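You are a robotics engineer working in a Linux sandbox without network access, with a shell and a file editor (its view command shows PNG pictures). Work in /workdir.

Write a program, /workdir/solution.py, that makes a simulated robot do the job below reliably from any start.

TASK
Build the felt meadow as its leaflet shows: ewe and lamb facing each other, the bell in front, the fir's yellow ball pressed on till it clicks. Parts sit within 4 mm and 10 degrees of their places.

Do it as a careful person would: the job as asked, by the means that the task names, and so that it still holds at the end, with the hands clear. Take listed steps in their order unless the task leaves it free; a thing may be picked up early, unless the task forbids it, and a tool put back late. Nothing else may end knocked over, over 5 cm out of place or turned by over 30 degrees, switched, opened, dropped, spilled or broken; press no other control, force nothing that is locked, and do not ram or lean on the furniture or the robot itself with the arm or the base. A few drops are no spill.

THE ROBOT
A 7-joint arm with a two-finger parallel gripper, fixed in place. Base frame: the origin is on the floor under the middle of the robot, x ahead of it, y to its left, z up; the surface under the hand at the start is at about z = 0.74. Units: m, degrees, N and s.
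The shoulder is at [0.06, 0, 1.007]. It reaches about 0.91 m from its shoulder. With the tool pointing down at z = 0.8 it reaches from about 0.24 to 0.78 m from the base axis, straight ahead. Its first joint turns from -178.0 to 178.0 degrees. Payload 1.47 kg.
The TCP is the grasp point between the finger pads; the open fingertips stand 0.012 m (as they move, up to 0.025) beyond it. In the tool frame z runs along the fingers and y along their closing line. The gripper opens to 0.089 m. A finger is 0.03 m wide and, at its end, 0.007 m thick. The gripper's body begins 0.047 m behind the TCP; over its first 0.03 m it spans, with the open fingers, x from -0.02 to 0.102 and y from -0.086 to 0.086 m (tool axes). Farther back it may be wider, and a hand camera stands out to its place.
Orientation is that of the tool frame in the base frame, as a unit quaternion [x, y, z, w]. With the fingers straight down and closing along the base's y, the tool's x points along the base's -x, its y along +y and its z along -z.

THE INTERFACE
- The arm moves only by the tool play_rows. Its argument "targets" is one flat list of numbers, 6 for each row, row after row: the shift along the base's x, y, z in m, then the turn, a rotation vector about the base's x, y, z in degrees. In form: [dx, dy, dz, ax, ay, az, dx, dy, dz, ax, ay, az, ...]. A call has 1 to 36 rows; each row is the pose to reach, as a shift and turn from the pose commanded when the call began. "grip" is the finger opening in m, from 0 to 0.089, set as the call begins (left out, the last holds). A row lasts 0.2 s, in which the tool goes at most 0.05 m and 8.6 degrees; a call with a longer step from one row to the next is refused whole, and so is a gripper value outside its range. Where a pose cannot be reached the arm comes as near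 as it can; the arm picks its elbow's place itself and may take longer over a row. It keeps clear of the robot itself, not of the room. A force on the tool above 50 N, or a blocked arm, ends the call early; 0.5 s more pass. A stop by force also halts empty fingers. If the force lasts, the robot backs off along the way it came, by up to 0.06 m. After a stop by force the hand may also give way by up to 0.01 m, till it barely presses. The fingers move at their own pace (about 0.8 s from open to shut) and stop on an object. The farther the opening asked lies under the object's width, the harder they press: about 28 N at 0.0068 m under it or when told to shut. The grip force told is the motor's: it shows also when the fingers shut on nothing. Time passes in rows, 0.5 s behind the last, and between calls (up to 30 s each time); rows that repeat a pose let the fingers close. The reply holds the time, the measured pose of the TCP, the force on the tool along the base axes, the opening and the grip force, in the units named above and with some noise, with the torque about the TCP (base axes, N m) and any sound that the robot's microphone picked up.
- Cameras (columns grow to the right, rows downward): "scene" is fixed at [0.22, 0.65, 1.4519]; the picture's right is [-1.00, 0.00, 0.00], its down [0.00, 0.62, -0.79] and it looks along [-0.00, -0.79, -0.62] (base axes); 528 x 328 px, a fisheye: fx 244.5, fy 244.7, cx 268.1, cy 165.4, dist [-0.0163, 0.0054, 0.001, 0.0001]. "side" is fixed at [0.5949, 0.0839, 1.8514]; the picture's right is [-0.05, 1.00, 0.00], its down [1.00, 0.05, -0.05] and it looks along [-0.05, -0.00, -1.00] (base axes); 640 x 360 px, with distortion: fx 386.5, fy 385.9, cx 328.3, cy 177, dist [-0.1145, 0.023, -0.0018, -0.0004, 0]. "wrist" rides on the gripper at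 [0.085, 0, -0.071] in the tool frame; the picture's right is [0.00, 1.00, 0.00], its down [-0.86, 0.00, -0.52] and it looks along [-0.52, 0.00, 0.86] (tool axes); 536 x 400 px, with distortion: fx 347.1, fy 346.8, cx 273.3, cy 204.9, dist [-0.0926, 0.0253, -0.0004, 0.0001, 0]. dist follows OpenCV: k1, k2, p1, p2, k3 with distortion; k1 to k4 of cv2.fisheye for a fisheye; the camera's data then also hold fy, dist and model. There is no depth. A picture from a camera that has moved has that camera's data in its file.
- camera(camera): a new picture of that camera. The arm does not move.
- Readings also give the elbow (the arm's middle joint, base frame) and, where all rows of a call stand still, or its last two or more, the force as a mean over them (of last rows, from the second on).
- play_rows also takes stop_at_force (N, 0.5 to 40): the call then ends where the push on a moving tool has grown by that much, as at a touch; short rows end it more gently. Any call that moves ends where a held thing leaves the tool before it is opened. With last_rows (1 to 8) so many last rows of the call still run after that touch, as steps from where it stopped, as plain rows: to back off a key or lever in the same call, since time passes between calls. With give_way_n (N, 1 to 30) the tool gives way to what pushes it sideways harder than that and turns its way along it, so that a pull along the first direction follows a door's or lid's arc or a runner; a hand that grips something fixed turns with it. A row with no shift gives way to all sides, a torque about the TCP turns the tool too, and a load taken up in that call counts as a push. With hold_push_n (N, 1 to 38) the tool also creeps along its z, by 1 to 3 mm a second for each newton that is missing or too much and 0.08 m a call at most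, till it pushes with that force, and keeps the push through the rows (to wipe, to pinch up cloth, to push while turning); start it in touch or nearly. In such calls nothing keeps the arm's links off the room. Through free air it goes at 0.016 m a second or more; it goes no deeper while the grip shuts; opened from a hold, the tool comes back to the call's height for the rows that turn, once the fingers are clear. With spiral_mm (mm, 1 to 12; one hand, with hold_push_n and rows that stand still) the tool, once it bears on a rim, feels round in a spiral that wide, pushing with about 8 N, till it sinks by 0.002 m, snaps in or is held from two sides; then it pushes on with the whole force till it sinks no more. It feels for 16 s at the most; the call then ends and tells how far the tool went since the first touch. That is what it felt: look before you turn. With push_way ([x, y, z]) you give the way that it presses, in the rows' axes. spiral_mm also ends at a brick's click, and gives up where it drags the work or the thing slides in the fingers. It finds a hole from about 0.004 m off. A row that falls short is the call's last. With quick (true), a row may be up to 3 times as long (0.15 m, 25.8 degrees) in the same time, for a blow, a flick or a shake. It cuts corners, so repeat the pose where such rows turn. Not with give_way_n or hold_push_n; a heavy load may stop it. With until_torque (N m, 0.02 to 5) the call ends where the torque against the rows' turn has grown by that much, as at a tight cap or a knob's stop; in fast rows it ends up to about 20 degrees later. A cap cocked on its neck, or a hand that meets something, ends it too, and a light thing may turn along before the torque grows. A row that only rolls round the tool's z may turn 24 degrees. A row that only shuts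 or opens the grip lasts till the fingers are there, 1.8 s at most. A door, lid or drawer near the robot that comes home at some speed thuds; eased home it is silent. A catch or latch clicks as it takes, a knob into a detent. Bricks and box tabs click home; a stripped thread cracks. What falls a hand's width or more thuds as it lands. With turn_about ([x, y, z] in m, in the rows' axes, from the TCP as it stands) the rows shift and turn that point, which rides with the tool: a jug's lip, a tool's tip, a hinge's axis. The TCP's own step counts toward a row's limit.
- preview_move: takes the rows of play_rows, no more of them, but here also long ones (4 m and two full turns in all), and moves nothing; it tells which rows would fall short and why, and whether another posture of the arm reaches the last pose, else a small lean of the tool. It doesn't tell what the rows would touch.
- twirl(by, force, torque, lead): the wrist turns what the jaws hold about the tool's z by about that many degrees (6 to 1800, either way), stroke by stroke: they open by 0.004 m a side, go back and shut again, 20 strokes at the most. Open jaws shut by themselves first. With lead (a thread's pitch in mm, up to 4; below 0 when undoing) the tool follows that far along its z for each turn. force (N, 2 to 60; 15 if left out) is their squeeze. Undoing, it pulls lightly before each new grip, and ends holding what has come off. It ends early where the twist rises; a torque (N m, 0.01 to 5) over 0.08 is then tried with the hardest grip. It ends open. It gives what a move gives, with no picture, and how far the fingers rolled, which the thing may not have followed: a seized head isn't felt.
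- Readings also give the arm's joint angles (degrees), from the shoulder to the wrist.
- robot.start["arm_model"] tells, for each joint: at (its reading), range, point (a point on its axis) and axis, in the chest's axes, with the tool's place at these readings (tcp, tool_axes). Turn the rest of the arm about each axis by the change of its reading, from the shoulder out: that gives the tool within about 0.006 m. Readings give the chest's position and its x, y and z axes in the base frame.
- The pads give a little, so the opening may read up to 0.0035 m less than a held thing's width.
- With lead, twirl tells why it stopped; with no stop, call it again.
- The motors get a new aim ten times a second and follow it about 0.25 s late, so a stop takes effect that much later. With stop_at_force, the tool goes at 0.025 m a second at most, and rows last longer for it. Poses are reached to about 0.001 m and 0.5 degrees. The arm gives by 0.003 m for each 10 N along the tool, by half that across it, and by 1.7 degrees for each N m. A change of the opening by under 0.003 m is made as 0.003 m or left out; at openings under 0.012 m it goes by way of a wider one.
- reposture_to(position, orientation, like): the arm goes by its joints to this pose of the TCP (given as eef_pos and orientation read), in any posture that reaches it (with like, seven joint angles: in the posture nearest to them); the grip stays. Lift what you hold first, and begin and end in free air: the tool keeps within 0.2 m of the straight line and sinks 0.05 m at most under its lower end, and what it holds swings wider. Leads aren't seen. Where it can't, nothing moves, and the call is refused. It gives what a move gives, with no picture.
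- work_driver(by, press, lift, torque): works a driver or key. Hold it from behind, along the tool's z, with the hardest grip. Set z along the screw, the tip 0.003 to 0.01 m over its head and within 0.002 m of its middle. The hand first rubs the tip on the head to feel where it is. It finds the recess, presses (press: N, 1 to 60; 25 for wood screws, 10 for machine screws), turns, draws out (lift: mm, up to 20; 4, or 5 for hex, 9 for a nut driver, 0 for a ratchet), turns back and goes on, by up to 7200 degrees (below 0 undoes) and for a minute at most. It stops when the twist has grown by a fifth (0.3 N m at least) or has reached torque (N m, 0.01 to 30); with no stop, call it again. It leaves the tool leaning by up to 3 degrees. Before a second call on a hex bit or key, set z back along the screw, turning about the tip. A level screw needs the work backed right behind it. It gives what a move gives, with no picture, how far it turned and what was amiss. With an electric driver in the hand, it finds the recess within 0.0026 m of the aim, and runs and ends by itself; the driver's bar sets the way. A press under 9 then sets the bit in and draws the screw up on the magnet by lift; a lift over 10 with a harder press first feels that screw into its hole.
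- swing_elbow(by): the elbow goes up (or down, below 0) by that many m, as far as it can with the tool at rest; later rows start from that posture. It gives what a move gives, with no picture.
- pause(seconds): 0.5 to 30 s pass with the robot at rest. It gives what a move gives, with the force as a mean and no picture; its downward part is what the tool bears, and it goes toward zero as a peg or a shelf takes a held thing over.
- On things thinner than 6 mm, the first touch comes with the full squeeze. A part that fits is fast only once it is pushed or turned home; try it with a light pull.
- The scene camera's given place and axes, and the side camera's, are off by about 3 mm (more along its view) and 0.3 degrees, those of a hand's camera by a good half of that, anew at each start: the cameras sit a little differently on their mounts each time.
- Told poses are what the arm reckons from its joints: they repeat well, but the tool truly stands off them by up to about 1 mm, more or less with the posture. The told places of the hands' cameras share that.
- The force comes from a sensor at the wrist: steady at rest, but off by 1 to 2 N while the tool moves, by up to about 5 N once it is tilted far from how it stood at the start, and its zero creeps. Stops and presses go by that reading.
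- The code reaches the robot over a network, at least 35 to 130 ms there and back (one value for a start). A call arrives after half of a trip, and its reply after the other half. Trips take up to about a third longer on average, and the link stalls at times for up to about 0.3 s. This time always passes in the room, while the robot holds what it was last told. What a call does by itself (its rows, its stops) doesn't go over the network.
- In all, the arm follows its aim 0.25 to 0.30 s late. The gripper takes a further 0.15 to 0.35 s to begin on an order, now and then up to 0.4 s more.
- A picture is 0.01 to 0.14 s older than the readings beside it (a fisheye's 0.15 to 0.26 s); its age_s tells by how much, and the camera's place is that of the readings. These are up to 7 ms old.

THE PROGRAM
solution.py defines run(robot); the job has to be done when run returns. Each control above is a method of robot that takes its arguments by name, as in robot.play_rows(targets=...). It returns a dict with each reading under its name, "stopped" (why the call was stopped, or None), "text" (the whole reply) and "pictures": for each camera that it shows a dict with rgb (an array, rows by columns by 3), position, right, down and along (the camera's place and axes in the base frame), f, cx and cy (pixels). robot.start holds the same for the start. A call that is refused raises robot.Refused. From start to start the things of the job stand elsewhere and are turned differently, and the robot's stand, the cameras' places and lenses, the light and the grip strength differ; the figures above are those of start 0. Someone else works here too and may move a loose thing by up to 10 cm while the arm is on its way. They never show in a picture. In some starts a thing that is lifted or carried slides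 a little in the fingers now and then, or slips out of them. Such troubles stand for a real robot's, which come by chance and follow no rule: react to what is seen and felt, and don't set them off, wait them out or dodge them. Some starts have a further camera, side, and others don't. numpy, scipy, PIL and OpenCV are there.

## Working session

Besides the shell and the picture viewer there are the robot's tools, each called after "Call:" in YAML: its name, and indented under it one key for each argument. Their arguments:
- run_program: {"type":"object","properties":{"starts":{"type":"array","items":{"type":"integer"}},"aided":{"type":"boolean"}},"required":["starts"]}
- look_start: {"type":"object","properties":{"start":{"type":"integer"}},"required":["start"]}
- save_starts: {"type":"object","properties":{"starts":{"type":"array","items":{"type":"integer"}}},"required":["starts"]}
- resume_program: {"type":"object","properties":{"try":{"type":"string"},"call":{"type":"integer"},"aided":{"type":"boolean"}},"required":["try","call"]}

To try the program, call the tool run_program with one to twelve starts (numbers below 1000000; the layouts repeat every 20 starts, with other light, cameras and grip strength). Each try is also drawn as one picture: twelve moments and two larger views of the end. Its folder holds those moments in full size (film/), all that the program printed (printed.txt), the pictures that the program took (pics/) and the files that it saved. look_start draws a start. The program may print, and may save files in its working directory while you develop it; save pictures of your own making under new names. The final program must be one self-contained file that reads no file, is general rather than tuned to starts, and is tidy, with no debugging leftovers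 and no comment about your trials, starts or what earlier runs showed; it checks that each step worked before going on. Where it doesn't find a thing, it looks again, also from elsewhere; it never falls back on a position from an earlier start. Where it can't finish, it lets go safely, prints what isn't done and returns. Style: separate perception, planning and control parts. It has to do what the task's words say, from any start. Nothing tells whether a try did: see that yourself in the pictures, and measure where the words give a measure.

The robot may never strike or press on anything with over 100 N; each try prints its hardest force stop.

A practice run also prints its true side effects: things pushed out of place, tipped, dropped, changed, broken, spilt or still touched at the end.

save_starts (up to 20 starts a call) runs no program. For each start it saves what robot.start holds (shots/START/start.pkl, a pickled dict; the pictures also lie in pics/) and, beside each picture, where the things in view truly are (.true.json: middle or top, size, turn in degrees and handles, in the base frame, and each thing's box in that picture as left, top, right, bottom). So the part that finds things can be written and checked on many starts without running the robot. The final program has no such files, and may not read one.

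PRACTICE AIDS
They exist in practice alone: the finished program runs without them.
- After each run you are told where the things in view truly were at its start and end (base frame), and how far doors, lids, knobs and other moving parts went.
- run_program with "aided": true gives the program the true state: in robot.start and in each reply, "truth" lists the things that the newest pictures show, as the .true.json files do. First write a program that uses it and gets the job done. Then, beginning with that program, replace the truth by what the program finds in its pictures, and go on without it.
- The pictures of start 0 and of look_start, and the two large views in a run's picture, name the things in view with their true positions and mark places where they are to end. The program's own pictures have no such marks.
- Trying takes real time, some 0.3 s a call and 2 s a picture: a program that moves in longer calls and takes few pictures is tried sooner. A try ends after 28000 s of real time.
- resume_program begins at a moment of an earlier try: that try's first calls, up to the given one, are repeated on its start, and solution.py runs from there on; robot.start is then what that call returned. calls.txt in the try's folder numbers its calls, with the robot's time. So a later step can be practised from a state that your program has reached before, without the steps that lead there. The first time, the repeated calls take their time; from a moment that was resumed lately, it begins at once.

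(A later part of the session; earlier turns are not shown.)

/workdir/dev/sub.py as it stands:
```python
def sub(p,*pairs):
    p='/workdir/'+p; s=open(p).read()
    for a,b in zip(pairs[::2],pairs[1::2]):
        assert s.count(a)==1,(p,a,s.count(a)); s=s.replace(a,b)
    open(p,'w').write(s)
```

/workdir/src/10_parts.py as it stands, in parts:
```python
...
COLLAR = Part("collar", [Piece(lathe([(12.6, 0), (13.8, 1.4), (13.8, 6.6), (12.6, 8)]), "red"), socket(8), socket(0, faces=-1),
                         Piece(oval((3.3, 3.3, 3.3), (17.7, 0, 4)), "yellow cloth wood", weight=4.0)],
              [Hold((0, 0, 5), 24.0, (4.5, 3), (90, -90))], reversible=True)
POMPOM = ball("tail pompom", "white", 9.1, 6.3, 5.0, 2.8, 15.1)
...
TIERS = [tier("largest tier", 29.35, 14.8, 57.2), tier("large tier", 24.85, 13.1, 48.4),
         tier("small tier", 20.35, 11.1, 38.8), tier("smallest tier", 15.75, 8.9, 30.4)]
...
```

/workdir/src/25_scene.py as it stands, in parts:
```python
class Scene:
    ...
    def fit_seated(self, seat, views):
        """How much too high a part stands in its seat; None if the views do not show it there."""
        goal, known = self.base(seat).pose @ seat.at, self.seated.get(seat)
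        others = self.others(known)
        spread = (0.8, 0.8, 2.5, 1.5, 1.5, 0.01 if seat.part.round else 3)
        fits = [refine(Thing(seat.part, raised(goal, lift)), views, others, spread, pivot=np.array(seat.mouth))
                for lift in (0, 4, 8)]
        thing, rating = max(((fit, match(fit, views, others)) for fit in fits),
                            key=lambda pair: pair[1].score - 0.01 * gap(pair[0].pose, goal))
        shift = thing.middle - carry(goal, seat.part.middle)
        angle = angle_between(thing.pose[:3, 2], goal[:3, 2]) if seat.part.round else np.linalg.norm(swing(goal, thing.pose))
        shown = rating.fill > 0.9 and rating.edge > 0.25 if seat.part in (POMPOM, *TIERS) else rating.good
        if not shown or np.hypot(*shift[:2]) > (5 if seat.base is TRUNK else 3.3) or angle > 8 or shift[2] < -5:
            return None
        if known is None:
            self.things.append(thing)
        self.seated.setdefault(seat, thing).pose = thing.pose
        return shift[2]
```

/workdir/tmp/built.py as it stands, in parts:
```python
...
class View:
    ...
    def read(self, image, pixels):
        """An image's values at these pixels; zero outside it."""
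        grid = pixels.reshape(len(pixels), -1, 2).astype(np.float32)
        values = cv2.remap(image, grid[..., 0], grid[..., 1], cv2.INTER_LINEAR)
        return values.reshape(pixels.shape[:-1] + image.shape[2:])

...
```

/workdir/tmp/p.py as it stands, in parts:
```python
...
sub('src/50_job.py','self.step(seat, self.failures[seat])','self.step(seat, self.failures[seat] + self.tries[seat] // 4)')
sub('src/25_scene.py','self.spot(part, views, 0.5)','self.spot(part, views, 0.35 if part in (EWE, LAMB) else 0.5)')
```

```bash
cd /workdir && python - <<'E'
exec(open('dev/sub.py').read())
sub('src/25_scene.py',
"""        shown = rating.fill > 0.9 and rating.edge > 0.25 if seat.part in (POMPOM, *TIERS) else rating.good
""",
"""        if seat.part in (POMPOM, *TIERS):
            shown = rating.fill > 0.9 and rating.edge > 0.25
        else:                   # little of the collar shows once the head is on
            shown = rating.good or seat.part is COLLAR and rating.seen > 0.05 and rating.score > 0.55
""")
E
cat mk.sh; grep -n "fit_seated" -A3 dev/trace.py | head -30; cat src/40_arm.py; cat src/10_parts.py
```

```text
#!/bin/bash
# mk.sh final | mk.sh [seat list] [cap]
cd /workdir; if [ "$1" = final ]; then cat src/*.py > solution.py; else cat src/*.py dev/trace.py > solution.py; [ -n "$1" ] && sed -i "s/^_ONLY = None/_ONLY = $1/" solution.py; [ -n "$2" ] && sed -i "s/^_CAP = 1600/_CAP = $2/" solution.py; [ -n "$3" ] && sed -i "s/^_DROP = None/_DROP = $3/" solution.py; fi; python -c "exec(open('solution.py').read())" && wc -l solution.py
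69:_wrap(Scene, 'fit_seated', _seated)
70-_wrap(Job, 'take', lambda s, a, o, p: f"TAKE {a[0].part.name} h{_hi(a[0].part, a[1].hold)} at{carry(a[1].held, a[1].hold.at)} ang{np.array(hand_angles(a[1].tool))} w{s.arm.opening:.1f} gf{s.arm.squeeze} {_T.get('park')}")
71-_wrap(Job, 'unwind', lambda s, a, o, p: f'UNWOUND {s.arm.joints.round()}')
72-_wrap(Job, 'park', lambda s, a, o, p: "PARKED")
# ---------------------------------------------------------------------------------------------
# Control: the arm's moves and what it feels.
# ---------------------------------------------------------------------------------------------

class Dropped(Trouble):
    """What the hand held has slipped out."""


class Short(Trouble):
    """The arm has not reached the pose that it was told."""


class Arm:
    def __init__(self, robot):
        self.robot, self.model = robot, robot.start["arm_model"]
        self.clicked = False        # whether a click has been heard since the last part was taken
        self._read(robot.start)
        self.aim = self.pose        # the pose that the arm was last told to hold

    def _read(self, reply):
        self.pose = pose(1000 * np.array(reply["eef_pos"]), Rotation.from_quat(reply["orientation"]).as_matrix())
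        self.force = np.array(reply.get("mean force", reply["force"]))
        self.opening, self.squeeze = 1000 * reply["grip_width"], reply["gripper_force"]
        self.joints, self.elbow = np.array(reply["joint angles"]), 1000 * np.array(reply["elbow"])
        self.clicked |= any(word in reply.get("text", "").partition("heard")[2] for word in ("snap", "click"))

    @property
    def state(self):
        """The aim as (x, y, z, wrist, lean, roll), with the wrist's angle on the side where the joint is."""
        state = state_of(self.aim)
        state[3] = self.joints[6] + wrap(state[3] - self.joints[6])
        return state

    @property
    def wound_up(self):
        """Whether the elbow has sunk to one side, or the wrist's joints have turned against each other."""
        reach = flange(self.pose)
        swivel = angle_between(np.cross(reach, self.elbow - SHOULDER), np.cross(reach, UP))
        return swivel > 62 or abs(wrap(self.joints[6] - hand_angles(self.pose)[0])) > 70

    def reposture(self, joints):
        """Goes by the joints to a posture; tells whether there was a way."""
        tool = posed(self.model, joints)
        try:
            self._read(self.robot.reposture_to(position=(tool[:3, 3] / 1000).tolist(), like=joints.tolist(),
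                                               orientation=Rotation.from_matrix(tool[:3, :3]).as_quat().tolist()))
        except self.robot.Refused:
            return False
        self.aim = tool if self._off(tool) < 1.5 else self.pose
        return True

    def play(self, poses, opening=None, **options):
        """Goes through the poses, one a row; tells whether a touch that was asked for ended the move."""
        if opening is not None:
            options["grip"] = float(opening) / 1000
        for first in range(0, len(poses), 36):
            rows, start = np.array(poses[first:first + 36]), self.aim
            shifts = (rows[:, :3, 3] - start[:3, 3]) / 1000
            try:
                reply = self.robot.play_rows(targets=np.c_[shifts, swing(start, rows)].ravel().tolist(), **options)
            except self.robot.Refused as refusal:
                raise Trouble(f"a move was refused: {refusal}") from None
            self._read(reply)
            self.aim, stopped = rows[-1], reply["stopped"]
            if not stopped:
                continue
            self.aim = self.pose
            if "row's line" in stopped:
                way = unit(shifts[-1])
                self.aim = pose(start[:3, 3] + way * (way @ (self.pose[:3, 3] - start[:3, 3])), self.pose[:3, :3])
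            if "as much as was asked" in stopped:
                return True
            raise (Dropped if "left the tool" in stopped else Trouble)(stopped)
        return False

    def _off(self, goal):
        """How far the hand is from a pose; a degree counts as 1.5 mm."""
        return max(gap(self.pose, goal), 1.5 * np.linalg.norm(swing(self.pose, goal)))

    def travel(self, rows, opening=None):
        """Goes through free air and checks that it arrived."""
        self.play(rows + rows[-1:], opening)
        if self._off(rows[-1]) > 1.5:
            self.aim = self.pose
        if self._off(rows[-1]) > 6:
            raise Short("the arm falls short")

    def line(self, goal, step):
        return straight(self.state, state_of(goal), step)

    def slide(self, by, step=15):
        """Shifts the hand in a straight line, or as near to it as the arm reaches."""
        self.travel(self.line(within_reach(shifted(self.aim, by)), step))

    def feel(self, goal, force, step=5):
        """Goes toward a pose in a straight line; tells whether it touched something on the way."""
        return self.play(self.line(goal, step) + [goal], stop_at_force=force)

    def settle(self, goal):
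        """Makes up for what is missing of a pose that the hand has all but reached."""
        for _ in range(3):
            if self._off(goal) > 0.65:
                self.aim = self.pose
                self.play([goal, goal])

    def rest(self, at=None):
        """Stands still at a pose close by, and gives the force there."""
        self.play(3 * [self.aim if at is None else at])
        return self.force

    def grip(self, opening):
        self.play([self.aim], opening)

    def ease_shut(self, opening):
        """Closes lightly and waits, since the fingers may overshoot and open again before they come to rest."""
        still, widths = self.aim, []
        for _ in range(10):
            with suppress(Dropped):
                self.play(3 * [still], None if widths else opening)
            widths.append(self.opening)
            if len(widths) > 2 and np.ptp(widths[-3:]) < 0.3 and self.opening > opening - 0.9:
                break
        self.aim = still

    def pinch(self, width):
        """Squeezes a soft part to a width. The fingers make no small steps, so each new try begins from open."""
        wide, ask = self.opening, width - 0.6
        for again in range(4):
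            if again:
                self.grip(wide)
            self.ease_shut(ask)
            if abs(self.opening - width) < 0.5:
                break
            ask += 0.7 * np.clip(width - self.opening, -1, 1)

    def holds(self, hold):
        """Whether the fingers press on something that is about as wide as it should be."""
        return -6 < self.opening - hold.width < 3 and self.squeeze > (0.3 if hold.shut else 5)

    def keeps(self, hold):
        """Whether anything is still between the fingers; a light grip is tightened to tell."""
        with suppress(Dropped):
            if hold.shut:
                self.ease_shut(hold.shut - 4)
            self.rest()
        return self.opening > 3 and self.squeeze > 1

    def picture(self):
        return self.robot.camera(camera="wrist")["pictures"]["wrist"]


# ---------------------------------------------------------------------------------------------
# The parts: what they look like, where they may be held and where the leaflet puts them.
# A part's origin is the middle of its underside; z is up and x is the way an animal faces.
# ---------------------------------------------------------------------------------------------

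TABLE_TOP, MAT_TOP, SLAB_HEIGHT = 740.0, 749.0, 23.0
HOLE_DEPTH = 13.0


def oval(size, at, power=(2.0, 2.0), taper=0.0, steps=16):
    """Points on a superellipsoid, cut off flat at the part's underside."""
    u, v = np.meshgrid(np.linspace(-np.pi / 2, np.pi / 2, steps // 2 + 1),
                       np.linspace(0, 2 * np.pi, steps, endpoint=False))
    ray = np.stack([np.sin(u), np.cos(u) * np.cos(v), np.cos(u) * np.sin(v)], -1).reshape(-1, 3)
    along, around = power
    girth = (abs(ray[:, 1:]) ** around).sum(1) ** (along / around)
    points = ray * (abs(ray[:, :1]) ** along + girth[:, None]) ** (-1 / along)
    points[:, 1] *= 1 - taper * points[:, 0]
    return np.maximum(points * size + at, [-np.inf, -np.inf, 0])


def lathe(profile, at=(0, 0), steps=32):
    """Points on a round body from its (radius, height) profile."""
    angle = np.linspace(0, 2 * np.pi, steps, endpoint=False)
    return np.vstack([np.c_[at[0] + r * np.cos(angle), at[1] + r * np.sin(angle), np.full(steps, z)]
                      for r, z in profile])


def square(profile, at=(0, 0)):
    """Points on a square post from its (half width, height) profile."""
    return np.array([[at[0] + i * w, at[1] + j * w, z] for w, z in profile for i in (-1, 1) for j in (-1, 1)])


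def box(xs, ys, zs):
    return np.array(list(product(xs, ys, zs)), float)


class Piece:
    """A convex piece of a part. One that faces a way is a flat mark on the part, such as a hole."""

    def __init__(self, points, colours, faces=None, weight=1.0):
        self.colours, self.weight = tuple(colours.split()), weight
        self.faces = None if faces is None else np.array(faces, float)
        if faces is not None:
            points = np.vstack([points, points - 0.1 * self.faces])
        self.hull = ConvexHull(points)
        self.corners = points[self.hull.vertices]
        self.planes = np.unique(self.hull.equations.round(6), axis=0)
        self.middle = (points.min(0) + points.max(0)) / 2
        self.radius = np.linalg.norm(points - self.middle, axis=1).max()

    def entry(self, start, way, grown=0.0):
        """How far along its way each ray enters the piece; infinite where it misses."""
        start, way = np.broadcast_arrays(start, way)
        out = np.full(len(way), np.inf)
        near = np.linalg.norm(np.cross(self.middle - start, way), axis=1) < self.radius + 2 * grown
        slope = way[near] @ self.planes[:, :3].T + 1e-12
        reach = (grown - self.planes[:, 3] - start[near] @ self.planes[:, :3].T) / slope
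        first, last = np.where(slope < 0, reach, -np.inf).max(1), np.where(slope > 0, reach, np.inf).min(1)
        out[near] = np.where(first < last, first, np.inf)
        return out

    def covers(self, points):
        return (points @ self.planes[:, :3].T + self.planes[:, 3]).max(1) < (0.0 if self.faces is None else 0.5)

    def dots(self, count):
        """Points spread over the surface, their normals, and the area that each stands for."""
        triangles = self.hull.points[self.hull.simplices]
        areas = np.linalg.norm(np.cross(*(triangles[:, 1:] - triangles[:, :1]).transpose(1, 0, 2)), axis=1) / 2
        order = np.lexsort((heading(triangles.mean(1)), (triangles.mean(1)[:, 2] / 3).round()))
        chosen = order[np.searchsorted(np.cumsum(areas[order]), (np.arange(count) + 0.5) / count * areas.sum())]
        mix = np.random.default_rng(0).dirichlet([1, 1, 1], count)
        return (np.einsum("nk,nkd->nd", mix, triangles[chosen]), self.hull.equations[chosen, :3],
                np.full(count, areas.sum() / count))


@dataclass(eq=False)
class Hold:
    """A way to grip a part: where the pads meet it and how wide it is there."""
    at: tuple
    width: float
    bites: tuple                # how far the fingertips may reach past that place, best first
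    ways: tuple = ()            # headings of the closing line in the part; any, if none is given
    rolls: tuple = (0,)         # how far the closing line may slope
    shut: float = 0.0           # how far to close on a soft part: a firm grip would squash it and its hole


@dataclass(eq=False)
class Part:
    name: str
    pieces: list
    holds: list = field(default_factory=list)
    round: bool = False
    reversible: bool = False    # the same when turned over
    steepest: float = 180.0     # the greatest tilt at which it is worth letting the part go
    paint: object = None        # gives the colours of a point on the first piece, where they vary

    def __post_init__(self):
        self.corners = np.vstack([piece.corners for piece in self.pieces])
        self.middle = self.pieces[0].middle
        self.radius = np.linalg.norm(self.corners - self.middle, axis=1).max()
        self.height = self.corners[:, 2].max()
        self.colours = self.pieces[0].colours
        dots, self.palette = [], []
        for piece in self.pieces:
            points, normals, areas = piece.dots(360 if piece is self.pieces[0] else 50)
            bare = np.ones(len(points), bool) if piece.faces is None else normals @ piece.faces > 0.9
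            for other in self.pieces:
                if other is not piece and piece.faces is None:
                    bare &= ~other.covers(points)
            for point, normal, area in zip(points[bare], normals[bare], areas[bare]):
                painted = self.paint and piece is self.pieces[0]
                colours = tuple(self.paint(point).split()) if painted else piece.colours
                if colours not in self.palette:
                    self.palette.append(colours)
                dots.append([*point, *normal, area * piece.weight, self.palette.index(colours)])
        dots = np.array(dots, np.float32)
        self.dots, self.normals, self.areas, self.shades = dots[:, :3], dots[:, 3:6], dots[:, 6], dots[:, 7].astype(int)


def four(half_x, half_y, at=(0, 0)):
    return [(at[0] + i * half_x, at[1] + j * half_y) for i in (-1, 1) for j in (-1, 1)]


def hole(radius, z, at=(0, 0), faces=1, weight=2.0):
    return Piece(lathe([(radius, z)], at, 24), "shade dark", (0, 0, faces), weight)


def socket(z, at=(0, 0), faces=1):
    return Piece(square([(4.1, z)], at), "shade dark brown wood", (0, 0, faces), 2.0)


def leg(name, colour, radius, length, width, bite):
    profile = [(radius - 1.8, 0), (radius, 1.8), (radius, length - 1.8), (radius - 1.8, length)]
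    top, waist = Hold((0, 0, length - 7), width, (bite, 7, 4, 2.5)), Hold((0, 0, length / 2), width, (4, 2.5))
    ends = Hold((0, 0, length / 2), length, (3,), rolls=(90,))
    return Part(name, [Piece(lathe(profile, steps=20), colour)], [top, waist, ends], round=True, reversible=True, steepest=0)


def standing(leg, holes):
    """What shows of an animal's four legs in the slab."""
    above = np.maximum(leg.corners + UP * (SLAB_HEIGHT - HOLE_DEPTH), (-np.inf, -np.inf, SLAB_HEIGHT))
    return Part(leg.name, [Piece(above + (*at, 0), leg.colours[0]) for at in holes])


def neck(x, seat, top, half):
    return Piece(square([(half, seat), (half, top - 0.8), (half - 0.8, top)], (x, 0)), "wood", weight=4.0)


def head(name, size, power, taper, level, ear, eye, colour, curls, width):
    pieces = [Piece(oval(size, (0, 0, level), power, taper, 28), f"{colour} {curls}"), socket(0, (-8.8, 0), -1)]
    for side in (-1, 1):
        pieces.append(Piece(oval((4.6, 8.5, 2.5), np.multiply(ear, (1, side, 1))), colour, weight=1.5))
        pieces.append(Piece(oval((1.6, 1.6, 1.6), np.multiply(eye, (1, side, 1)), steps=10), "white", weight=3.0))

    def paint(point):
        if point[2] > 1.75 * level and -14 < point[0] < -4:
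            return curls
        return f"{colour} {curls}" if point[2] > 1.4 * level and point[0] < 4 else colour

    ends = Hold((0, 0, level), 2 * size[0], (8, 5), (0, 180))
    cheeks = Hold((-1, 0, level), width, (9, 5), (90, -90))     # only the pads' edges get past the ears
    brow = Hold((3, 0, level + 2), width - 0.7, (7, 4), (90, -90))
    ears = Hold((ear[0], 0, ear[2]), 2 * (ear[1] + 8.7), (7,), (90, -90))
    return Part(name, pieces, [ends, ears, cheeks, brow], paint=paint)


def tier(name, rim, top, width):
    profile = [(rim - 1.2, 0), (rim, 1.5), (rim - 0.4, 7), (top, 20)]
    return Part(name, [Piece(lathe(profile, steps=40), "fir"), hole(4.1, 20), hole(4.1, 0, faces=-1)],
                [Hold((0, 0, 5.5), width, (4, 2.5))], round=True)


def ball(name, colour, radius, level, flat, bore, shut):
    """A felt ball, which is flat round the hole that it stands on."""
    arc = np.radians(np.linspace(-32, 90, 12))
    profile = [(flat, 0), *zip(radius * np.cos(arc), level + radius * np.sin(arc))]
    return Part(name, [Piece(lathe(profile), colour), hole(bore, 0, faces=-1)],
                [Hold((0, 0, level), 2 * radius, (level - 1.5, 3.5, 1.5), shut=shut)], round=True)


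EWE_AT, LAMB_AT, FIR_AT = (-90, 20), (35, -40), (112, 35)
EWE_HOLES, LAMB_HOLES = four(23, 13.5, EWE_AT), four(17.48, 10.26, LAMB_AT)
SLAB_HOLES = np.array(EWE_HOLES + LAMB_HOLES + [FIR_AT])
SLAB = Part("slab", [Piece(np.vstack([lathe([(22, 22.5), (22, SLAB_HEIGHT)], at, 16) for at in four(135, 55)]), "grass", weight=0.3),
                     Piece(np.vstack([lathe([(25, 0), (25, 22)], at, 16) for at in four(135, 55)]), "grass wood brown", weight=0)]
            + [hole(radius, SLAB_HEIGHT, at) for radius, at in zip([5.5] * 4 + [4.6] * 4 + [5.0], SLAB_HOLES)])
BLACK_LEG = leg("black leg", "dark", 5.25, 52, 10.8, 11)
BROWN_LEG = leg("brown leg", "brown", 4.4, 42, 9.2, 8)
EWE = Part("ewe's body",
           [Piece(oval((46.4, 28, 27.1), (0, 0, 25.4), (3.18, 3.17), steps=32), "white"), neck(27, 52.6, 71.5, 3.76),
            Piece(lathe([(2.55, 49.3), (2.55, 58.1), (1.8, 58.9)], (-34.2, 0), 12), "wood", weight=4.0),
            Piece(lathe([(10.1, 43), (10.1, 52.6)], (27, 0), 16), "white")]
           + [hole(5.8, 0, at, -1) for at in four(23, 13.5)],
           [Hold((0, 0, 25.4), 52.4, (13, 8), (90, -90), (0, 6, -6)), Hold((27, 0, 66), 7.5, (8, 4), (0, 180, 90, -90)),
            Hold((-5, 0, 26.2), 51.0, (10, 5), (90, -90), (90,))], steepest=30)
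LAMB = Part("lamb's body",
            [Piece(oval((35.7, 21.3, 20.3), (0, 0, 19.7), (3.04, 3.31), steps=32), "beige"), neck(20.5, 39.9, 51.7, 3.6),
             Piece(oval((5.5, 4.5, 7.8), (-35.5, 0, 26.6)), "beige", weight=2.0),
             Piece(lathe([(10.6, 31), (10.6, 39.9)], (20.5, 0), 16), "beige")]
            + [hole(4.9, 0, at, -1) for at in four(17.48, 10.26)],
            [Hold((0, 0, 19.7), 40.0, (11, 7), (90, -90), (0, 6, -6)), Hold((20.5, 0, 48), 7.2, (8, 4), (0, 180, 90, -90)),
             Hold((-6, 0, 20), 38.5, (9, 5), (90, -90), (90,))], steepest=30)
LEGS = {EWE: standing(BLACK_LEG, EWE_HOLES), LAMB: standing(BROWN_LEG, LAMB_HOLES)}
EWE_HEAD = head("ewe's head", (21.9, 13.0, 14.9), (2.53, 2.64), 0.11, 13.2, (-12, 18.5, 19.4), (6.15, 11.0, 18.7),
                "dark", "white", 26.8)
LAMB_HEAD = head("lamb's head", (19.0, 11.4, 13.65), (2.49, 2.45), 0.12, 11.8, (-12, 16.6, 17), (6, 9.9, 17),
                 "brown", "beige", 22.8)
COLLAR = Part("collar", [Piece(lathe([(12.6, 0), (13.8, 1.4), (13.8, 6.6), (12.6, 8)]), "red"), socket(8), socket(0, faces=-1),
                         Piece(oval((3.3, 3.3, 3.3), (17.7, 0, 4)), "yellow cloth wood", weight=4.0)],
              [Hold((0, 0, 5), 24.0, (4.5, 3), (90, -90))], reversible=True)
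POMPOM = ball("tail pompom", "white", 9.1, 6.3, 5.0, 2.8, 15.1)
BALL = ball("yellow ball", "yellow cloth", 11.0, 7.8, 6.5, 4.2, 20.25)
BALLS = (POMPOM, BALL)
TIERS = [tier("largest tier", 29.35, 14.8, 57.2), tier("large tier", 24.85, 13.1, 48.4),
         tier("small tier", 20.35, 11.1, 38.8), tier("smallest tier", 15.75, 8.9, 30.4)]
TRUNK = Part("trunk", [Piece(lathe([(2.4, 0), (4.04, 1.65), (4.04, 125.35), (2.4, 127)], steps=16), "wood"),
                       Piece(lathe([(8.7, 14.4), (8.7, 34.6)], steps=20), "brown")],
             [Hold((0, 0, 105), 8.0, (18, 8, 4, 2.5)), Hold((0, 0, 65), 8.0, (5, 3)), Hold((0, 0, 24.5), 17.0, (6, 4))],
             round=True, steepest=0)
RODS = (BLACK_LEG, BROWN_LEG, TRUNK)

# The purple board on which the kit is laid out, with its racks for the legs and two stands.
BOARD = Part("board", [Piece(box((-360, 360), (-170, 170), (0, 9)), "mat"),
                       Piece(box((-175, -15), (-124, -96), (9, 23)), "wood"),
                       Piece(box((15, 175), (-124, -96), (9, 23)), "wood"),
                       Piece(box((216, 244), (-54, -26), (9, 26)), "wood"),
                       Piece(lathe([(9, 9), (9, 16)], (-225, 25)), "wood", weight=0)])
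STANDS = {BLACK_LEG: [pose((x, -110, 13)) for x in (-161, -117, -73, -29)],
          BROWN_LEG: [pose((x, -110, 13)) for x in (29, 73, 117, 161)],
          TRUNK: [pose((230, -40, 13))],
          COLLAR: [pose((-225, 25, 16), turn(UP, 10))]}
CRADLE = (-73, -110, 21)        # the underside of a ball that lies on a hole of the rack


@dataclass(eq=False)
class Seat:
    """A place that the leaflet gives to a part."""
    part: Part
    base: Part
    at: np.ndarray              # the part's pose on its base
    depth: float                # how far it sinks after it first meets the base
    enough: float               # how far in it must be before it may be let go
    mouth: tuple = (0, 0, 0)    # the point of the part that meets the base


SEATS = [
    *(Seat(BLACK_LEG, SLAB, pose((*at, SLAB_HEIGHT - HOLE_DEPTH)), HOLE_DEPTH, 6) for at in EWE_HOLES),
    *(Seat(BROWN_LEG, SLAB, pose((*at, SLAB_HEIGHT - HOLE_DEPTH)), HOLE_DEPTH, 6) for at in LAMB_HOLES),
    Seat(EWE, SLAB, pose((*EWE_AT, 53)), 9, 6),
    Seat(LAMB, SLAB, pose((*LAMB_AT, 43), turn(UP, 180)), 9, 6),
    Seat(POMPOM, EWE, pose((-34.2, 0, 50.2)), 8.7, 5.5),
    Seat(COLLAR, EWE, pose((27, 0, 52.6)), 18.9, 10),
    Seat(EWE_HEAD, EWE, pose((35.8, 0, 60.6)), 10.9, 7, (-8.8, 0, 0)),
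    Seat(LAMB_HEAD, LAMB, pose((29.3, 0, 39.9)), 11.8, 7, (-8.8, 0, 0)),
    Seat(TRUNK, SLAB, pose((*FIR_AT, SLAB_HEIGHT - HOLE_DEPTH)), HOLE_DEPTH, 9),
    *(Seat(part, TRUNK, pose((0, 0, z)), 127 - z, 10) for part, z in zip(TIERS, (36.5, 56.5, 76.5, 96.5))),
    Seat(BALL, TRUNK, pose((0, 0, 116.6)), 10.4, 6),
]

# The hand, in the tool frame.
CAMERA_AT = np.array([85.0, 0.0, -70.7])
CAMERA_DIP = 58.85
CAMERA = pose(CAMERA_AT, turn([0, 1.0, 0], CAMERA_DIP - 90) @ turn(UP, 90))
WIDEST = 88.0
PAD = 15.5                      # half the width of a finger


def fingertip(opening):
    """How far the fingertips stand beyond the TCP; they swing forward as they close."""
    return np.sqrt(55.0 ** 2 - (opening / 2 - 8.935) ** 2) - 30.04


def fingers(opening):
    """The corner points of each finger's end, its root and its link to the palm."""
    y, z = opening / 2, fingertip(opening)
    end = np.vstack([box((-12, 12), (y, y + 7), (z,)), box((-PAD, PAD), (y, y + 7.5), (z - 2,)),
                     box((-PAD, PAD), (y, y + 15), (z - 38,))])
    root = np.vstack([box((-PAD, PAD), (y, y + 15), (z - 38,)), box((-17, 17), (y + 4, y + 29), (z - 58,))])
    link = np.vstack([box((-19, 19), (y + 4, y + 41.5), (z - 58, z - 70)), box((-19, 19), (14, 66), (-85,))])
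    return [points * (1, side, 1) for side in (-1, 1) for points in (end, root, link)]


def finger_edges(opening):
    """The straight edges of a fingertip that the camera sees against the bench."""
    edges = [((-14, 0, -22), (-14, 0, -5)), ((-10, 0, -1.65), (10, 0, -1.65)),
             ((13.6, 3.2, 0.25), (13.6, 6, 0.25)), ((15, 7.7, -4), (15, 7.7, -14))]
    return np.add(edges, (0, opening / 2, fingertip(opening)))


# The rest of the hand: palm, knuckles, camera, cable box, body and wrist.
HAND = [box((-20, 20), (-45, 45), (-47, -85)), box((-25, 25), (-66, 66), (-75, -130)),
        box((20, 108), (-24, 24), (-58, -100)), box((-62, -40), (-30, 30), (-88, -130)),
        lathe([(42, -77), (42, -190)], steps=12), lathe([(50, -190), (50, -350)], steps=12)]


LEAFLET_FOOT, LEAFLET_LEAN = 194.0, 0.6


def furniture(x, y, foot):
    """The heights of what stands round the board, in its frame: leaflet, laundry, cabinet and wall."""
    leaflet = np.where(abs(x) < 260, np.clip((y - foot) / LEAFLET_LEAN, 0, 290), 0)
    laundry = np.clip(1.2 * (-418 - x), 0, 95)
    walls = (x > 405) & (y > 140) | (x > 472) & (y > -80) | (y > 390)
    return TABLE_TOP + np.maximum(leaflet, laundry) + 2000 * walls
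```

```bash
cd /workdir && cat src/30_plan.py
```

```text
# ---------------------------------------------------------------------------------------------
# Planning: grasps, views and paths that the arm reaches and that keep the hand off everything.
# ---------------------------------------------------------------------------------------------

SHOULDER = np.array([60.0, 0.0, 1007.0])
FINGERS_DOWN = np.diag([-1.0, 1.0, -1.0])
LONGEST_STRETCH = 644.0
FINGER_GAPS = (8.0, 5.0, 3.5)   # room between an open finger and a part, best first
ROW_SHIFT, ROW_TURN = 45.0, 7.5
TILTS = (0, 15, 30, 45, 60, 75, 90, 120, 150, 180)      # at which a part may be set down, best first


def hand_turn(yaw, lean=0.0, roll=0.0):
    """The tool's orientation: the camera looks toward yaw, and more level the greater the lean."""
    angles = np.stack(np.broadcast_arrays(yaw, np.negative(lean), roll), -1)
    return Rotation.from_euler("ZYX", angles, degrees=True).as_matrix() @ FINGERS_DOWN


def hand_angles(tools):
    """About the angle of the last joint, and the hand's lean and roll."""
    rot = tools[..., :3, :3] @ FINGERS_DOWN
    return (wrap(heading(tools[..., :3, 3] - SHOULDER) + 180 - heading(rot[..., 0])),
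            np.degrees(np.arcsin(np.clip(rot[..., 2, 0], -1, 1))),
            np.degrees(np.arctan2(rot[..., 2, 1], rot[..., 2, 2])))


def flange(tools):
    """Where the hand joins the arm, seen from the shoulder."""
    return tools[..., :3, 3] - 247 * tools[..., :3, 2] - SHOULDER


def stretch(tools):
    """How far the arm's wrist has to be from its shoulder."""
    along, end = tools[..., :3, 2], flange(tools)
    outward = unit(end - along * (end * along).sum(-1, keepdims=True))
    return np.linalg.norm(end - 76 * outward, axis=-1)


def strain(tools):
    """How awkward these poses are for the arm; infinite where it cannot take them."""
    wrist, lean, roll = hand_angles(tools)
    length = stretch(tools)
    cost = (lean / 20) ** 2 + (roll / 12) ** 2 + (wrist / 110) ** 4 + np.maximum(length - 620, 0) / 8
    clear = np.linalg.norm(flange(tools)[..., :2], axis=-1) > 200
    able = clear & (length < LONGEST_STRETCH) & (abs(wrist) < 135) & (abs(lean) < 61) & (abs(roll) < 31)
    return np.where(able, cost, np.inf)


def within_reach(tool):
    """The pose, drawn in toward the robot as far as the arm needs."""
    inward = unit((SHOULDER - tool[:3, 3]) * (1, 1, 0))
    tools = shifted(tool, np.outer(np.arange(0, 150, 3), inward))
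    return tools[(stretch(tools) < LONGEST_STRETCH).argmax()]


def skin(corners, step):
    """Points all over the surface of a convex shape."""
    points = []
    for a, b, c in corners[ConvexHull(corners).simplices]:
        count = int(np.linalg.norm([b - a, c - a, c - b], axis=1).max() / step * 1.5) + 1
        i, j = np.nonzero(np.add.outer(range(count + 1), range(count + 1)) <= count)
        points.append(a + (np.outer(i, b - a) + np.outer(j, c - a)) / count)
    points = np.vstack(points)
    return np.vstack([corners, points[np.unique((points / step).round(), axis=0, return_index=True)[1]]])


@lru_cache(maxsize=None)
def hand_points(opening):
    """Points on the fingers' ends, and points on the rest of the hand."""
    shapes = fingers(opening)
    ends = [skin(corners, 4.5) for corners in shapes[::3]]
    rest = [skin(corners, 13) for corners in shapes[1::3] + shapes[2::3] + HAND[:-2]]
    return np.float32(np.vstack(ends)), np.float32(np.vstack(rest + [skin(corners, 26) for corners in HAND[-2:]]))


class Relief:
    """The heights of the things on the bench, on a grid in the board's frame."""
    CELL = 1.5
    CORNER = np.array([-660.0, -480.0])
    SHAPE = (860, 600)

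    def __init__(self, board, ground=None, foot=LEAFLET_FOOT):
        self.board, self.back, self.foot = board, inverse(board.pose), foot
        self.heights = np.full(self.SHAPE, TABLE_TOP, np.float32) if ground is None else ground.copy()

    def cells(self, points):
        flat = (points @ np.float32(self.back[:2, :3].T) + np.float32(self.back[:2, 3] - self.CORNER)) / self.CELL + 0.5
        return tuple(np.moveaxis(np.clip(flat, 0, np.subtract(self.SHAPE, 1)).astype(np.int32), -1, 0))

    def grid(self):
        """The places of the rows and of the columns in the board's frame."""
        return [corner + self.CELL * index for corner, index in zip(self.CORNER, np.ogrid[:self.SHAPE[0], :self.SHAPE[1]])]

    def height(self, points):
        return self.heights[self.cells(points)]

    def clearing(self, level):
        """For each cell, how far it is from the nearest that is not at this level."""
        return cv2.distanceTransform(np.uint8(abs(self.heights - level) < 4), cv2.DIST_L2, 5) * self.CELL

    def on_table(self, point):
        x, y, _ = carry(self.back, point)
        return -500 < x < 425 and -190 < y < 218

    def plus(self, *things):
        out = Relief(self.board, self.heights, self.foot)
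        for thing, piece in ((thing, piece) for thing in things for piece in thing.part.pieces if piece.faces is None):
            rows, columns = (np.arange(i.min(), i.max() + 1) for i in self.cells(carry(thing.pose, piece.corners)))
            cells = np.stack(np.meshgrid(rows, columns, indexing="ij"), -1).reshape(-1, 2)
            above = np.c_[cells * self.CELL + self.CORNER, np.full(len(cells), 500)]
            into = inverse(thing.pose) @ self.board.pose
            drops = piece.entry(carry(into, above), -into[:3, 2])
            index = tuple(cells.T)
            out.heights[index] = np.maximum(out.heights[index], self.board.pose[2, 3] + 500 - drops)
        return out


class Space:
    """Where the hand may be. A pose that clears the relief can be reached straight from above."""

    def __init__(self, relief):
        self.relief = relief
        heights = np.maximum(relief.heights, furniture(*relief.grid(), relief.foot), dtype=np.float32)
        self.tight, self.roomy, self.wide = (
            cv2.dilate(heights, cv2.getStructuringElement(cv2.MORPH_ELLIPSE, (size, size))) for size in (3, 7, 11))

    def _above(self, tools, points, *maps):
        points = np.float32(points) @ np.float32(np.swapaxes(tools[:, :3, :3], 1, 2)) + np.float32(tools[:, None, :3, 3])
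        cells = self.relief.cells(points)
        return [(points[..., 2] - heights[cells]).min(1) for heights in maps]

    def room(self, tools, opening):
        """How much lower the hand could go at each pose, and whether its fingers come close to something."""
        ends, rest = hand_points(round(opening))
        tight, roomy = self._above(tools, ends, self.tight, self.roomy)
        return np.minimum(tight - 0.7, self._above(tools, rest, self.wide)[0] - 3), roomy < np.minimum(tight - 2, 0)

    def headroom(self, tools, opening, load=np.zeros((0, 3))):
        """How far the hand, the gap between its fingers and its load are above everything near them,
        and how far above the board."""
        ends, rest = hand_points(round(opening))
        between = box((-PAD, 0, PAD), np.linspace(-opening, opening, 9) / 2, (fingertip(opening),))
        points = np.vstack([ends[::3], rest, between, load])
        return self._above(tools, points, self.wide, np.broadcast_to(MAT_TOP, self.wide.shape))

    def hides(self, tools, targets):
        """Whether something stands between the camera and each target."""
        eyes = tools[:, :3, :3] @ CAMERA_AT + tools[:, :3, 3]
        points = targets + (eyes - targets) * np.linspace(0.15, 0.9, 30)[:, None, None]
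        return (points[..., 2] < self.relief.height(points)).any(0)


def view_pose(target, yaw, dip, distance):
    rot = hand_turn(yaw, CAMERA_DIP - dip)
    along = rot @ [-np.cos(np.radians(CAMERA_DIP)), 0, np.sin(np.radians(CAMERA_DIP))]
    return pose(target - along * np.asarray(distance)[..., None] - rot @ CAMERA_AT, rot)


def plan_view(space, target, yaws, dip, distance, load):
    """The tool's pose for a look at a target, as near as may be to one of these yaws."""
    yaw, dips, scale = np.array(list(product(yaws[0] + np.arange(0, 360, 12), dip + np.arange(-8, 41, 8), (1, 1.2, 1.5, 2)))).T
    tools = view_pose(target, yaw, dips, distance * scale)
    aside = abs(wrap(np.subtract.outer(yaw, yaws))).min(1)
    costs = 0.2 * strain(raised(tools, 15)) + (aside / 30) ** 2 + ((dips - dip) / 14) ** 2 + 4 * (scale - 1)
    costs += 6 * space.hides(tools, target)
    for chosen in np.array_split(np.argsort(costs), 12):
        near, low = space.headroom(tools[chosen], WIDEST, load)
        free = chosen[(near > 20) & (low > 75) & np.isfinite(costs[chosen])]
        if len(free):
            return tools[free[0]]
    raise Trouble("there is no place to look from")


def state_of(tool):
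    """A pose as (x, y, z, wrist, lean, roll); paths run straight in these."""
    return np.r_[tool[:3, 3], hand_angles(tool)]


def tools_at(states):
    yaws = heading(states[:, :3] - SHOULDER) + 180 - states[:, 3]
    return pose(states[:, :3], hand_turn(yaws, states[:, 4], states[:, 5]))


def paced(states, step):
    """Tool poses, a row apart, along a line of states that lie close together."""
    turns = np.linalg.norm(swing(tools_at(states[:-1]), tools_at(states[1:])), axis=1)
    shifts = np.linalg.norm(np.diff(states[:, :3], axis=0), axis=1)
    effort = np.cumsum(np.r_[0, np.maximum(shifts / step, turns / ROW_TURN)])
    marks = np.linspace(0, effort[-1], int(effort[-1]) + 2)[1:]
    return list(tools_at(np.column_stack([np.interp(marks, effort, column) for column in states.T])))


def straight(start, goal, step):
    return paced(np.linspace(start, goal, 30), step)


def arch(heights):
    """The lowest line over these heights that never sags."""
    index = np.arange(len(heights))
    top = np.sort(ConvexHull(np.c_[np.r_[index, 0, index[-1]], np.r_[heights, 0, 0]]).vertices)[:-2]
    return np.interp(index, top, heights[top])


def flight(space, start, goal, opening, load):
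    """Rows that rise, cross over everything and come down; None if the arm cannot go that way."""
    length = np.linalg.norm((goal - start)[:2])
    share = np.linspace(0, 1, int(max(length / 8, abs(goal - start)[3:].max() / 3)) + 3)
    states = start + np.outer(share, goal - start)
    tools = tools_at(states)
    near, low = space.headroom(tools, opening, load)
    underway = np.minimum(share, 1 - share) * length > 60
    lift = arch(states[:, 2] + np.max([0 * near, 15 - near, np.where(underway, 80 - low, 0)], axis=0)) - states[:, 2]
    if stretch(raised(tools, lift)).max() > LONGEST_STRETCH + 5:
        return None
    states[:, 2] += lift
    rows = paced(states, ROW_SHIFT)
    if lift[0] > 2:
        rise = straight(start, states[0], 30)
        rows = rise + rise[-1:] + rows
    if lift[-1] > 2:
        rows += rows[-1:] + straight(states[-1], goal, 25)
    return rows


def home_pose(board):
    """A pose high over the near side of the board, clear of everything."""
    bearing = heading(board.pose[:3, 3] - SHOULDER)
    return pose(SHOULDER * (1, 1, 0) + turn(UP, bearing) @ (410, 0, 1050), hand_turn(bearing + 180))


def posed(model, joints):
    """The tool's pose for each set of joint angles."""
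    tools = pose(1000 * np.array(model["tcp"]), np.transpose(model["tool_axes"]))
    for k in reversed(range(7)):
        rots, point = turn(model["axis"][k], joints[..., k] - model["at"][k]), 1000 * np.array(model["point"][k])
        tools = pose(point - rots @ point, rots) @ tools
    return raised(tools, SHOULDER[2])


def plan_unwinding(space, model, joints, opening, load):
    """Postures that lead to one with the elbow up and the wrist straight.
    The hand swings out on the way, so the arm may have to be tucked in meanwhile."""
    rest = np.array([heading(space.relief.board.pose[:3, 3] - SHOULDER), -10, 0, 115, 0, 70, 0])
    share = np.linspace(0, 1, 25)[1:, None]
    for tuck in (0, 1, 2):
        postures = joints + share * (rest - joints) + tuck * np.sin(np.pi * share) * (0, -20, 0, 12, 0, 0, 0)
        if space.headroom(posed(model, postures), opening, load)[0].min() > 60:
            return postures[1::2]
    raise Trouble("there is no room for the arm to unwind")


def plan_route(space, start, goal, opening, load):
    """Rows to the goal: straight over, or else by way of the open middle of the board, turning there."""
    end = state_of(goal)
    ways = [[start, end]]
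    for x in (0, 200):
        hub = carry(space.relief.board.pose, (x, -110, 190))
        ways.append([start, np.r_[hub, start[3:]], np.r_[hub, end[3:]], end])
    for way in ways:
        legs = [flight(space, a, b, opening, load) for a, b in zip(way, way[1:])]
        if None not in legs:
            return sum(legs, [])[:-1] + [goal]
    raise Trouble("there is no free way")


@dataclass(eq=False)
class Grasp:
    hold: Hold
    tool: np.ndarray
    opening: float
    held: np.ndarray            # the part's pose in the tool frame


@dataclass(eq=False)
class Placing:
    goal: np.ndarray            # the part's pose
    opening: float
    short: float                # how far above its goal the part has to be let go


@dataclass(eq=False)
class Target:
    """The poses in which a part may end, how far above them it first touches, and from where it may drop."""
    goals: np.ndarray
    depth: float = 6.0
    slack: float = 6.0


def twins(part):
    """The turns of a part that leave it as it was."""
    spins = pose(rot=turn(UP, np.arange(0, 360, 15 if part.round else 360)))
    flipped = pose((0, 0, part.height), turn([1.0, 0, 0], 180)) @ spins
    return np.vstack([spins, flipped]) if part.reversible else spins


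def levelled(thing):
    """A thing's pose; a round one is spun till its y lies level, as the fingers then close along that."""
    return thing.pose @ pose(rot=turn(UP, heading(thing.pose[2, :3]))) if thing.part.round and thing.tilt > 20 else thing.pose


def pinches(thing):
    """Makeshift holds across a thing's middle as it lies, the narrowest first; they only serve to set it down anew."""
    part, holds = thing.part, []
    for line in turn(UP, np.arange(0, 360, 15))[:, 0] @ levelled(thing)[:3, :3]:
        width, slope = np.ptp(part.pieces[0].corners @ line), 90 - angle_between(line, UP)
        holds.append(Hold(part.middle, width, (5, 2), (heading(line),), (slope,), part.holds[0].shut))
    return sorted((hold for hold in holds if hold.width < 70), key=lambda hold: hold.width)


def grips(holds):
    """Each way to grip by these holds: the hold, the tool's pose in the part's frame, and its cost."""
    for rank, hold in enumerate(holds):
        for way, roll, lean in product(hold.ways or (90,), hold.rolls, np.arange(-180, 180, 7.5)):
            rot = hand_turn(way - 90, 0, roll) @ turn([0, 1.0, 0], -lean)
            for slide, (shallow, bite) in product((0, 4, -4, 8, -8, 11.5, -11.5), enumerate(hold.bites)):
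                at = hold.at + rot @ (slide, 0, bite - fingertip(hold.width))
                yield hold, pose(at, rot), 5 * rank + shallow + (slide / (5 if hold.shut else 8)) ** 2 + abs(roll) / 2


def clearances(shut_space, open_space, tools, width, slack=0.0, depth=1.0):
    """For each pose: the cost of the best opening, that opening, and how far short the hand has to stop."""
    shut, cramped = shut_space.room(tools, width)
    options = []
    for rank, spare in enumerate(FINGER_GAPS):
        opening = min(width + 2 * spare, WIDEST)
        room, close = open_space.room(tools, opening)
        short = np.maximum(-np.minimum(room, shut), 0)
        cost = 0.7 * rank + 1.5 * (close | cramped) + 4 * short / depth
        options.append([np.where(short <= slack, cost, np.inf), np.full(len(tools), opening), short])
    options = np.array(options)
    return options[options[:, 0].argmin(0), :, np.arange(len(tools))].T


def reach_costs(tools, rise):
    return np.maximum(strain(tools), strain(raised(tools, rise)))


def place_costs(space, tools, width, target, goals):
    costs, openings, shorts = clearances(space, space, tools, width, target.slack, target.depth)
    return costs + 2 * space.hides(raised(tools, target.depth + 40), goals[:, :3, 3] + UP * (target.depth + 3)), openings, shorts


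def plan_grasp(space, thing, holds, target, wrist, variety=0):
    """The best grasp of a thing that also lets the hand put it on the target, or None.
    After a failure, variety makes other grasps come first."""
    holds, local, own = zip(*grips(holds))
    local = np.array(local)[:, None]
    starts, beside = levelled(thing) @ twins(thing.part), Space(space.relief.plus(thing))
    rng, whim = np.random.default_rng(variety), min(variety, 3)
    picks, places = starts @ local, target.goals @ local
    pick_strain = reach_costs(picks, 25) + abs(hand_angles(picks)[0] - wrist) / 150 + rng.random(len(starts)) * whim
    place_strain = reach_costs(places, target.depth + 15)
    own = own + rng.random(len(own)) * whim
    bounds = own + pick_strain.min(1) + place_strain.min(1)
    best, least = None, np.inf
    for k in np.argsort(bounds):
        if bounds[k] >= least:
            break
        a, b = (np.flatnonzero(costs[k] - costs[k].min() < least - bounds[k]) for costs in (pick_strain, place_strain))
        taking, openings, _ = clearances(space, beside, picks[k, a], holds[k].width)
        if taking.min() + bounds[k] >= least:
            continue
        putting = place_costs(space, places[k, b], holds[k].width, target, target.goals[b])[0]
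        turning = abs(np.subtract.outer(hand_angles(picks[k, a])[0], hand_angles(places[k, b])[0])) / 200
        totals = own[k] + np.add.outer(taking + pick_strain[k, a], putting + place_strain[k, b]) + turning
        if totals.min() < least:
            least, i = totals.min(), totals.min(1).argmin()
            best = Grasp(holds[k], picks[k, a[i]], openings[i], inverse(local[k, 0]))
    return best


def plan_placing(space, held, width, target, wrist, stickiness=200):
    """The best way to put what the hand holds on the target, or None."""
    tools = target.goals @ inverse(held)
    costs, openings, shorts = place_costs(space, tools, width, target, target.goals)
    costs = costs + reach_costs(tools, target.depth + 15) + abs(hand_angles(tools)[0] - wrist) / stickiness
    best = costs.argmin()
    return Placing(target.goals[best], openings[best], shorts[best]) if np.isfinite(costs[best]) else None


def seat_target(seat, base):
    return Target(base.pose @ seat.at @ twins(seat.part), seat.depth, seat.depth - seat.enough)


def freest_spot(relief, thing):
    """A place on the board with room for a thing, in easy reach and not far from where it is."""
    (x, y), free = relief.grid(), relief.clearing(MAT_TOP)
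    spots = carry(relief.board.pose, np.stack(np.broadcast_arrays(x, y, MAT_TOP - TABLE_TOP), -1)[::4, ::4])
    merit = (np.minimum(free[::4, ::4], thing.part.radius + 35) - np.linalg.norm(spots - thing.middle, axis=-1) / 60
             - np.maximum(np.linalg.norm((spots - SHOULDER)[..., :2], axis=-1) - 600, 0) / 4)
    return spots.reshape(-1, 3)[merit.argmax()]


def on_spot(part, rots, spot):
    """The poses in which a part rests on a spot with these orientations."""
    at = spot - rots @ part.middle
    at[:, 2] = spot[2] - (rots[:, 2] @ part.corners.T).min(1)
    return pose(at, rots)


def parking_target(relief, thing, tilt):
    """Ways to set a thing down so tilted. A ball that would roll away is laid on a hole of the empty rack."""
    spot = carry(relief.board.pose, CRADLE) if thing.part in BALLS and tilt > 30 else freest_spot(relief, thing)
    tips = turn([[1.0, 0, 0], [-1, 0, 0], [0, 1, 0], [0, -1, 0]][:4 if tilt else 1], tilt)
    return Target(on_spot(thing.part, (turn(UP, np.arange(0, 360, 15))[:, None] @ tips).reshape(-1, 3, 3), spot))


def layovers(space, thing, targets):
    """Ways to lay a thing on a free spot as it lies now, but so turned that it can be gripped for a target."""
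    spot = freest_spot(space.relief, thing)
    yaws = heading(SHOULDER - spot) - heading(thing.pose[:3, 2]) + np.array([0, 45, -45, 90, -90, 135, -135, 180])
    for goal in on_spot(thing.part, turn(UP, yaws) @ levelled(thing)[:3, :3], spot):
        if any(plan_grasp(space, Thing(thing.part, goal), thing.part.holds, target, 0) for target in targets):
            yield Target(goal[None])


def plan_transfer(space, thing, seat, wrist, variety):
    """A grasp and where the thing goes with it: to its seat, or else to a free spot to be gripped anew.
    A tipped part is stood up first where it can stand, or let go so tilted that it rights itself."""
    parking = {tilt: parking_target(space.relief, thing, tilt) for tilt in TILTS}
    nearer = [parking[tilt] for tilt in TILTS if tilt <= min(max(thing.tilt - 20, 0), thing.part.steepest)]
    targets = [seat] + nearer
    if thing.tilt > 8 and thing.part not in RODS:
        targets = nearer[:1] + [seat] * (thing.tilt < 35) + nearer[1:]
    for holds, places in ((thing.part.holds, chain(targets, layovers(space, thing, targets), parking.values())),
                          (pinches(thing), () if thing.part in RODS else parking.values())):
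        for target in places:
            grasp = plan_grasp(space, thing, holds, target, wrist, variety)
            if grasp:
                return grasp, target
    return None, None


def plan_sweep(space, thing, variety):
    """Where the shut fingertips start behind a thing that cannot be gripped, and the shift that sweeps it toward the open."""
    relief, points = space.relief, carry(thing.pose, thing.part.dots)
    beside, free, rng = Space(relief.plus(thing)), relief.clearing(MAT_TOP), np.random.default_rng(variety)
    spin, lean, roll, behind, aside = np.array(list(product(
        range(0, 360, 90), range(-30, 31, 15), (0, -15, 15), np.arange(4, thing.part.radius + 20, 4), (0, -9, 9)))).T
    options = []
    for yaw in range(0, 360, 30):
        shift, rots = turn(UP, yaw) @ (26, 0, 0), hand_turn(yaw + spin, lean, roll)
        tools = pose(thing.middle - np.c_[behind, aside, 0 * aside] @ turn(UP, yaw).T - rots[..., 2] * fingertip(0), rots)
        room = np.min([beside.room(tools, 0)[0]] + [space.room(shifted(tools, k * shift), 0)[0] for k in (0.5, 1)], axis=0) - 1
        bite = points[:, 2].max() - thing.middle[2] + room
        costs = np.where(bite > 3, reach_costs(tools, 25) + behind / 8 + abs(aside) / 3 - np.minimum(bite, 15), np.inf)
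        jam = np.maximum(space.tight[relief.cells(points + shift)] - points[:, 2], 0).mean()
        costs += 3 * jam - min(free[relief.cells(thing.middle + shift)], 40) / 4 + 2 * variety * rng.random()
        options.append((costs.min(), raised(tools, -room)[costs.argmin()], shift))
    cost, tool, shift = min(options, key=lambda option: option[0])
    if np.isinf(cost):
        raise Trouble(f"there is no way to get at the {thing.part.name}")
    return tool, shift


def sighting(tool, load, point):
    """The tool's pose drawn aside till the camera sees a point past the fingers and their load."""
    def bearing(points):
        return np.degrees(np.arctan2(CAMERA_AT[0] - points[..., 0], points[..., 2] - CAMERA_AT[2]))

    edge = bearing(np.vstack([load, box((PAD,), (0,), (-10, 25))])).min()
    for back in range(0, 80, 5):
        aside = shifted(tool, -back * unit(tool[:3, 0] * (1, 1, 0)))
        if bearing(carry(inverse(aside), point)) < edge - 5:
            break
    return aside


def next_probe(touches):
    """Where to feel for a hole next, after touches at (x, y, depth) round the place where it was seen.
    Where the hole's mouth is bevelled, a part sinks the deeper the nearer it is to the middle."""
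    spots, touches = np.mgrid[-3:3.1:0.2, -3:3.1:0.2].reshape(2, -1).T, np.array(touches)
    off, misfit = np.linalg.norm(spots[:, None] - touches[:, :2], axis=2), np.inf
    for bevel, doubt in ((2, 0), (0, 3)):
        rims = touches[:, 2] - np.maximum(bevel - off, 0)
        rim = rims.mean(1)
        misfit = np.minimum(misfit, doubt + 2 * np.log1p(((rims - rim[:, None]) / 0.35) ** 2).sum(1) + (rim / 1.2) ** 2)
    return spots[(misfit + ((spots / 1.2) ** 2).sum(1) + 12 * np.exp(-(off / 0.55) ** 2).sum(1)).argmin()]
```

```bash
cd /workdir && ./mk.sh final && python dev/lint.py solution.py; grep -nE "open\(|pickle|import os|truth|debug|TODO" solution.py; md5sum solution.py
```

```text
2205 solution.py
unused local at in lathe
unused local angle in lathe
unused local at in square
unused local half_x in four
unused local half_y in four
unused local at in four
unused local above in standing
unused local .0 in genexpr
unused local .0 in genexpr
unused local .0 in genexpr
unused local end in fingers
unused local root in fingers
unused local link in fingers
unused local total in __init__
unused local .0 in genexpr
unused local .0 in genexpr
unused local grown in first_hits
unused local distance in first_hits
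unused local width in in_the_way
unused local .0 in genexpr
unused local .0 in genexpr
unused local .0 in genexpr
unused local others in refine
unused local earlier in flat_thing
unused local board in trust
unused local .0 in genexpr
unused local rot in poses
unused local middle in poses
unused local .0 in genexpr
unused local .0 in genexpr
unused local thing in neighbours
unused local turns in rolled
unused local .0 in genexpr
unused local .0 in genexpr
unused local .0 in genexpr
unused local .0 in genexpr
unused local .0 in genexpr
unused local .0 in genexpr
unused local .0 in genexpr
unused local but in others
unused local .0 in genexpr
unused local .0 in genexpr
unused local .0 in genexpr
unused local .0 in genexpr
unused local .0 in genexpr
unused local .0 in genexpr
unused local .0 in genexpr
unused local loose in fit_held
unused local spread in fit_seated
unused local .0 in genexpr
unused local .0 in genexpr
unused local .0 in genexpr
unused local .0 in genexpr
unused local cells in _above
unused local marks in paced
unused local opening in plan_route
unused local load in plan_route
unused local .0 in genexpr
unused local .0 in genexpr
unused local .0 in genexpr
unused local .0 in genexpr
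unused local .0 in genexpr
unused local aside in scan
unused local height in scan
unused local dip in round_the_slab
unused local distance in round_the_slab
unused local middle in round_the_slab
unused local .0 in genexpr
unused local .0 in genexpr
attr? pieces 183
attr? pieces 186
attr? fill 652
attr? edge 652
attr? CELL 1217
attr? pieces 178
attr? pieces 181
attr? seen 656
attr? fill 656
attr? edge 656
attr? SHAPE 1202
attr? CELL 1205
attr? pieces 177
attr? CELL 1210
attr? CORNER 1210
attr? CORNER 1228
attr? pieces 184
attr? pieces 190
attr? CORNER 1205
attr? CELL 1228
attr? SHAPE 1206
attr? SHAPE 1210
attr? SHAPE 1210
longest line 135
87daec9cb56bb68a21bdb38dadf27c0b  solution.py
```

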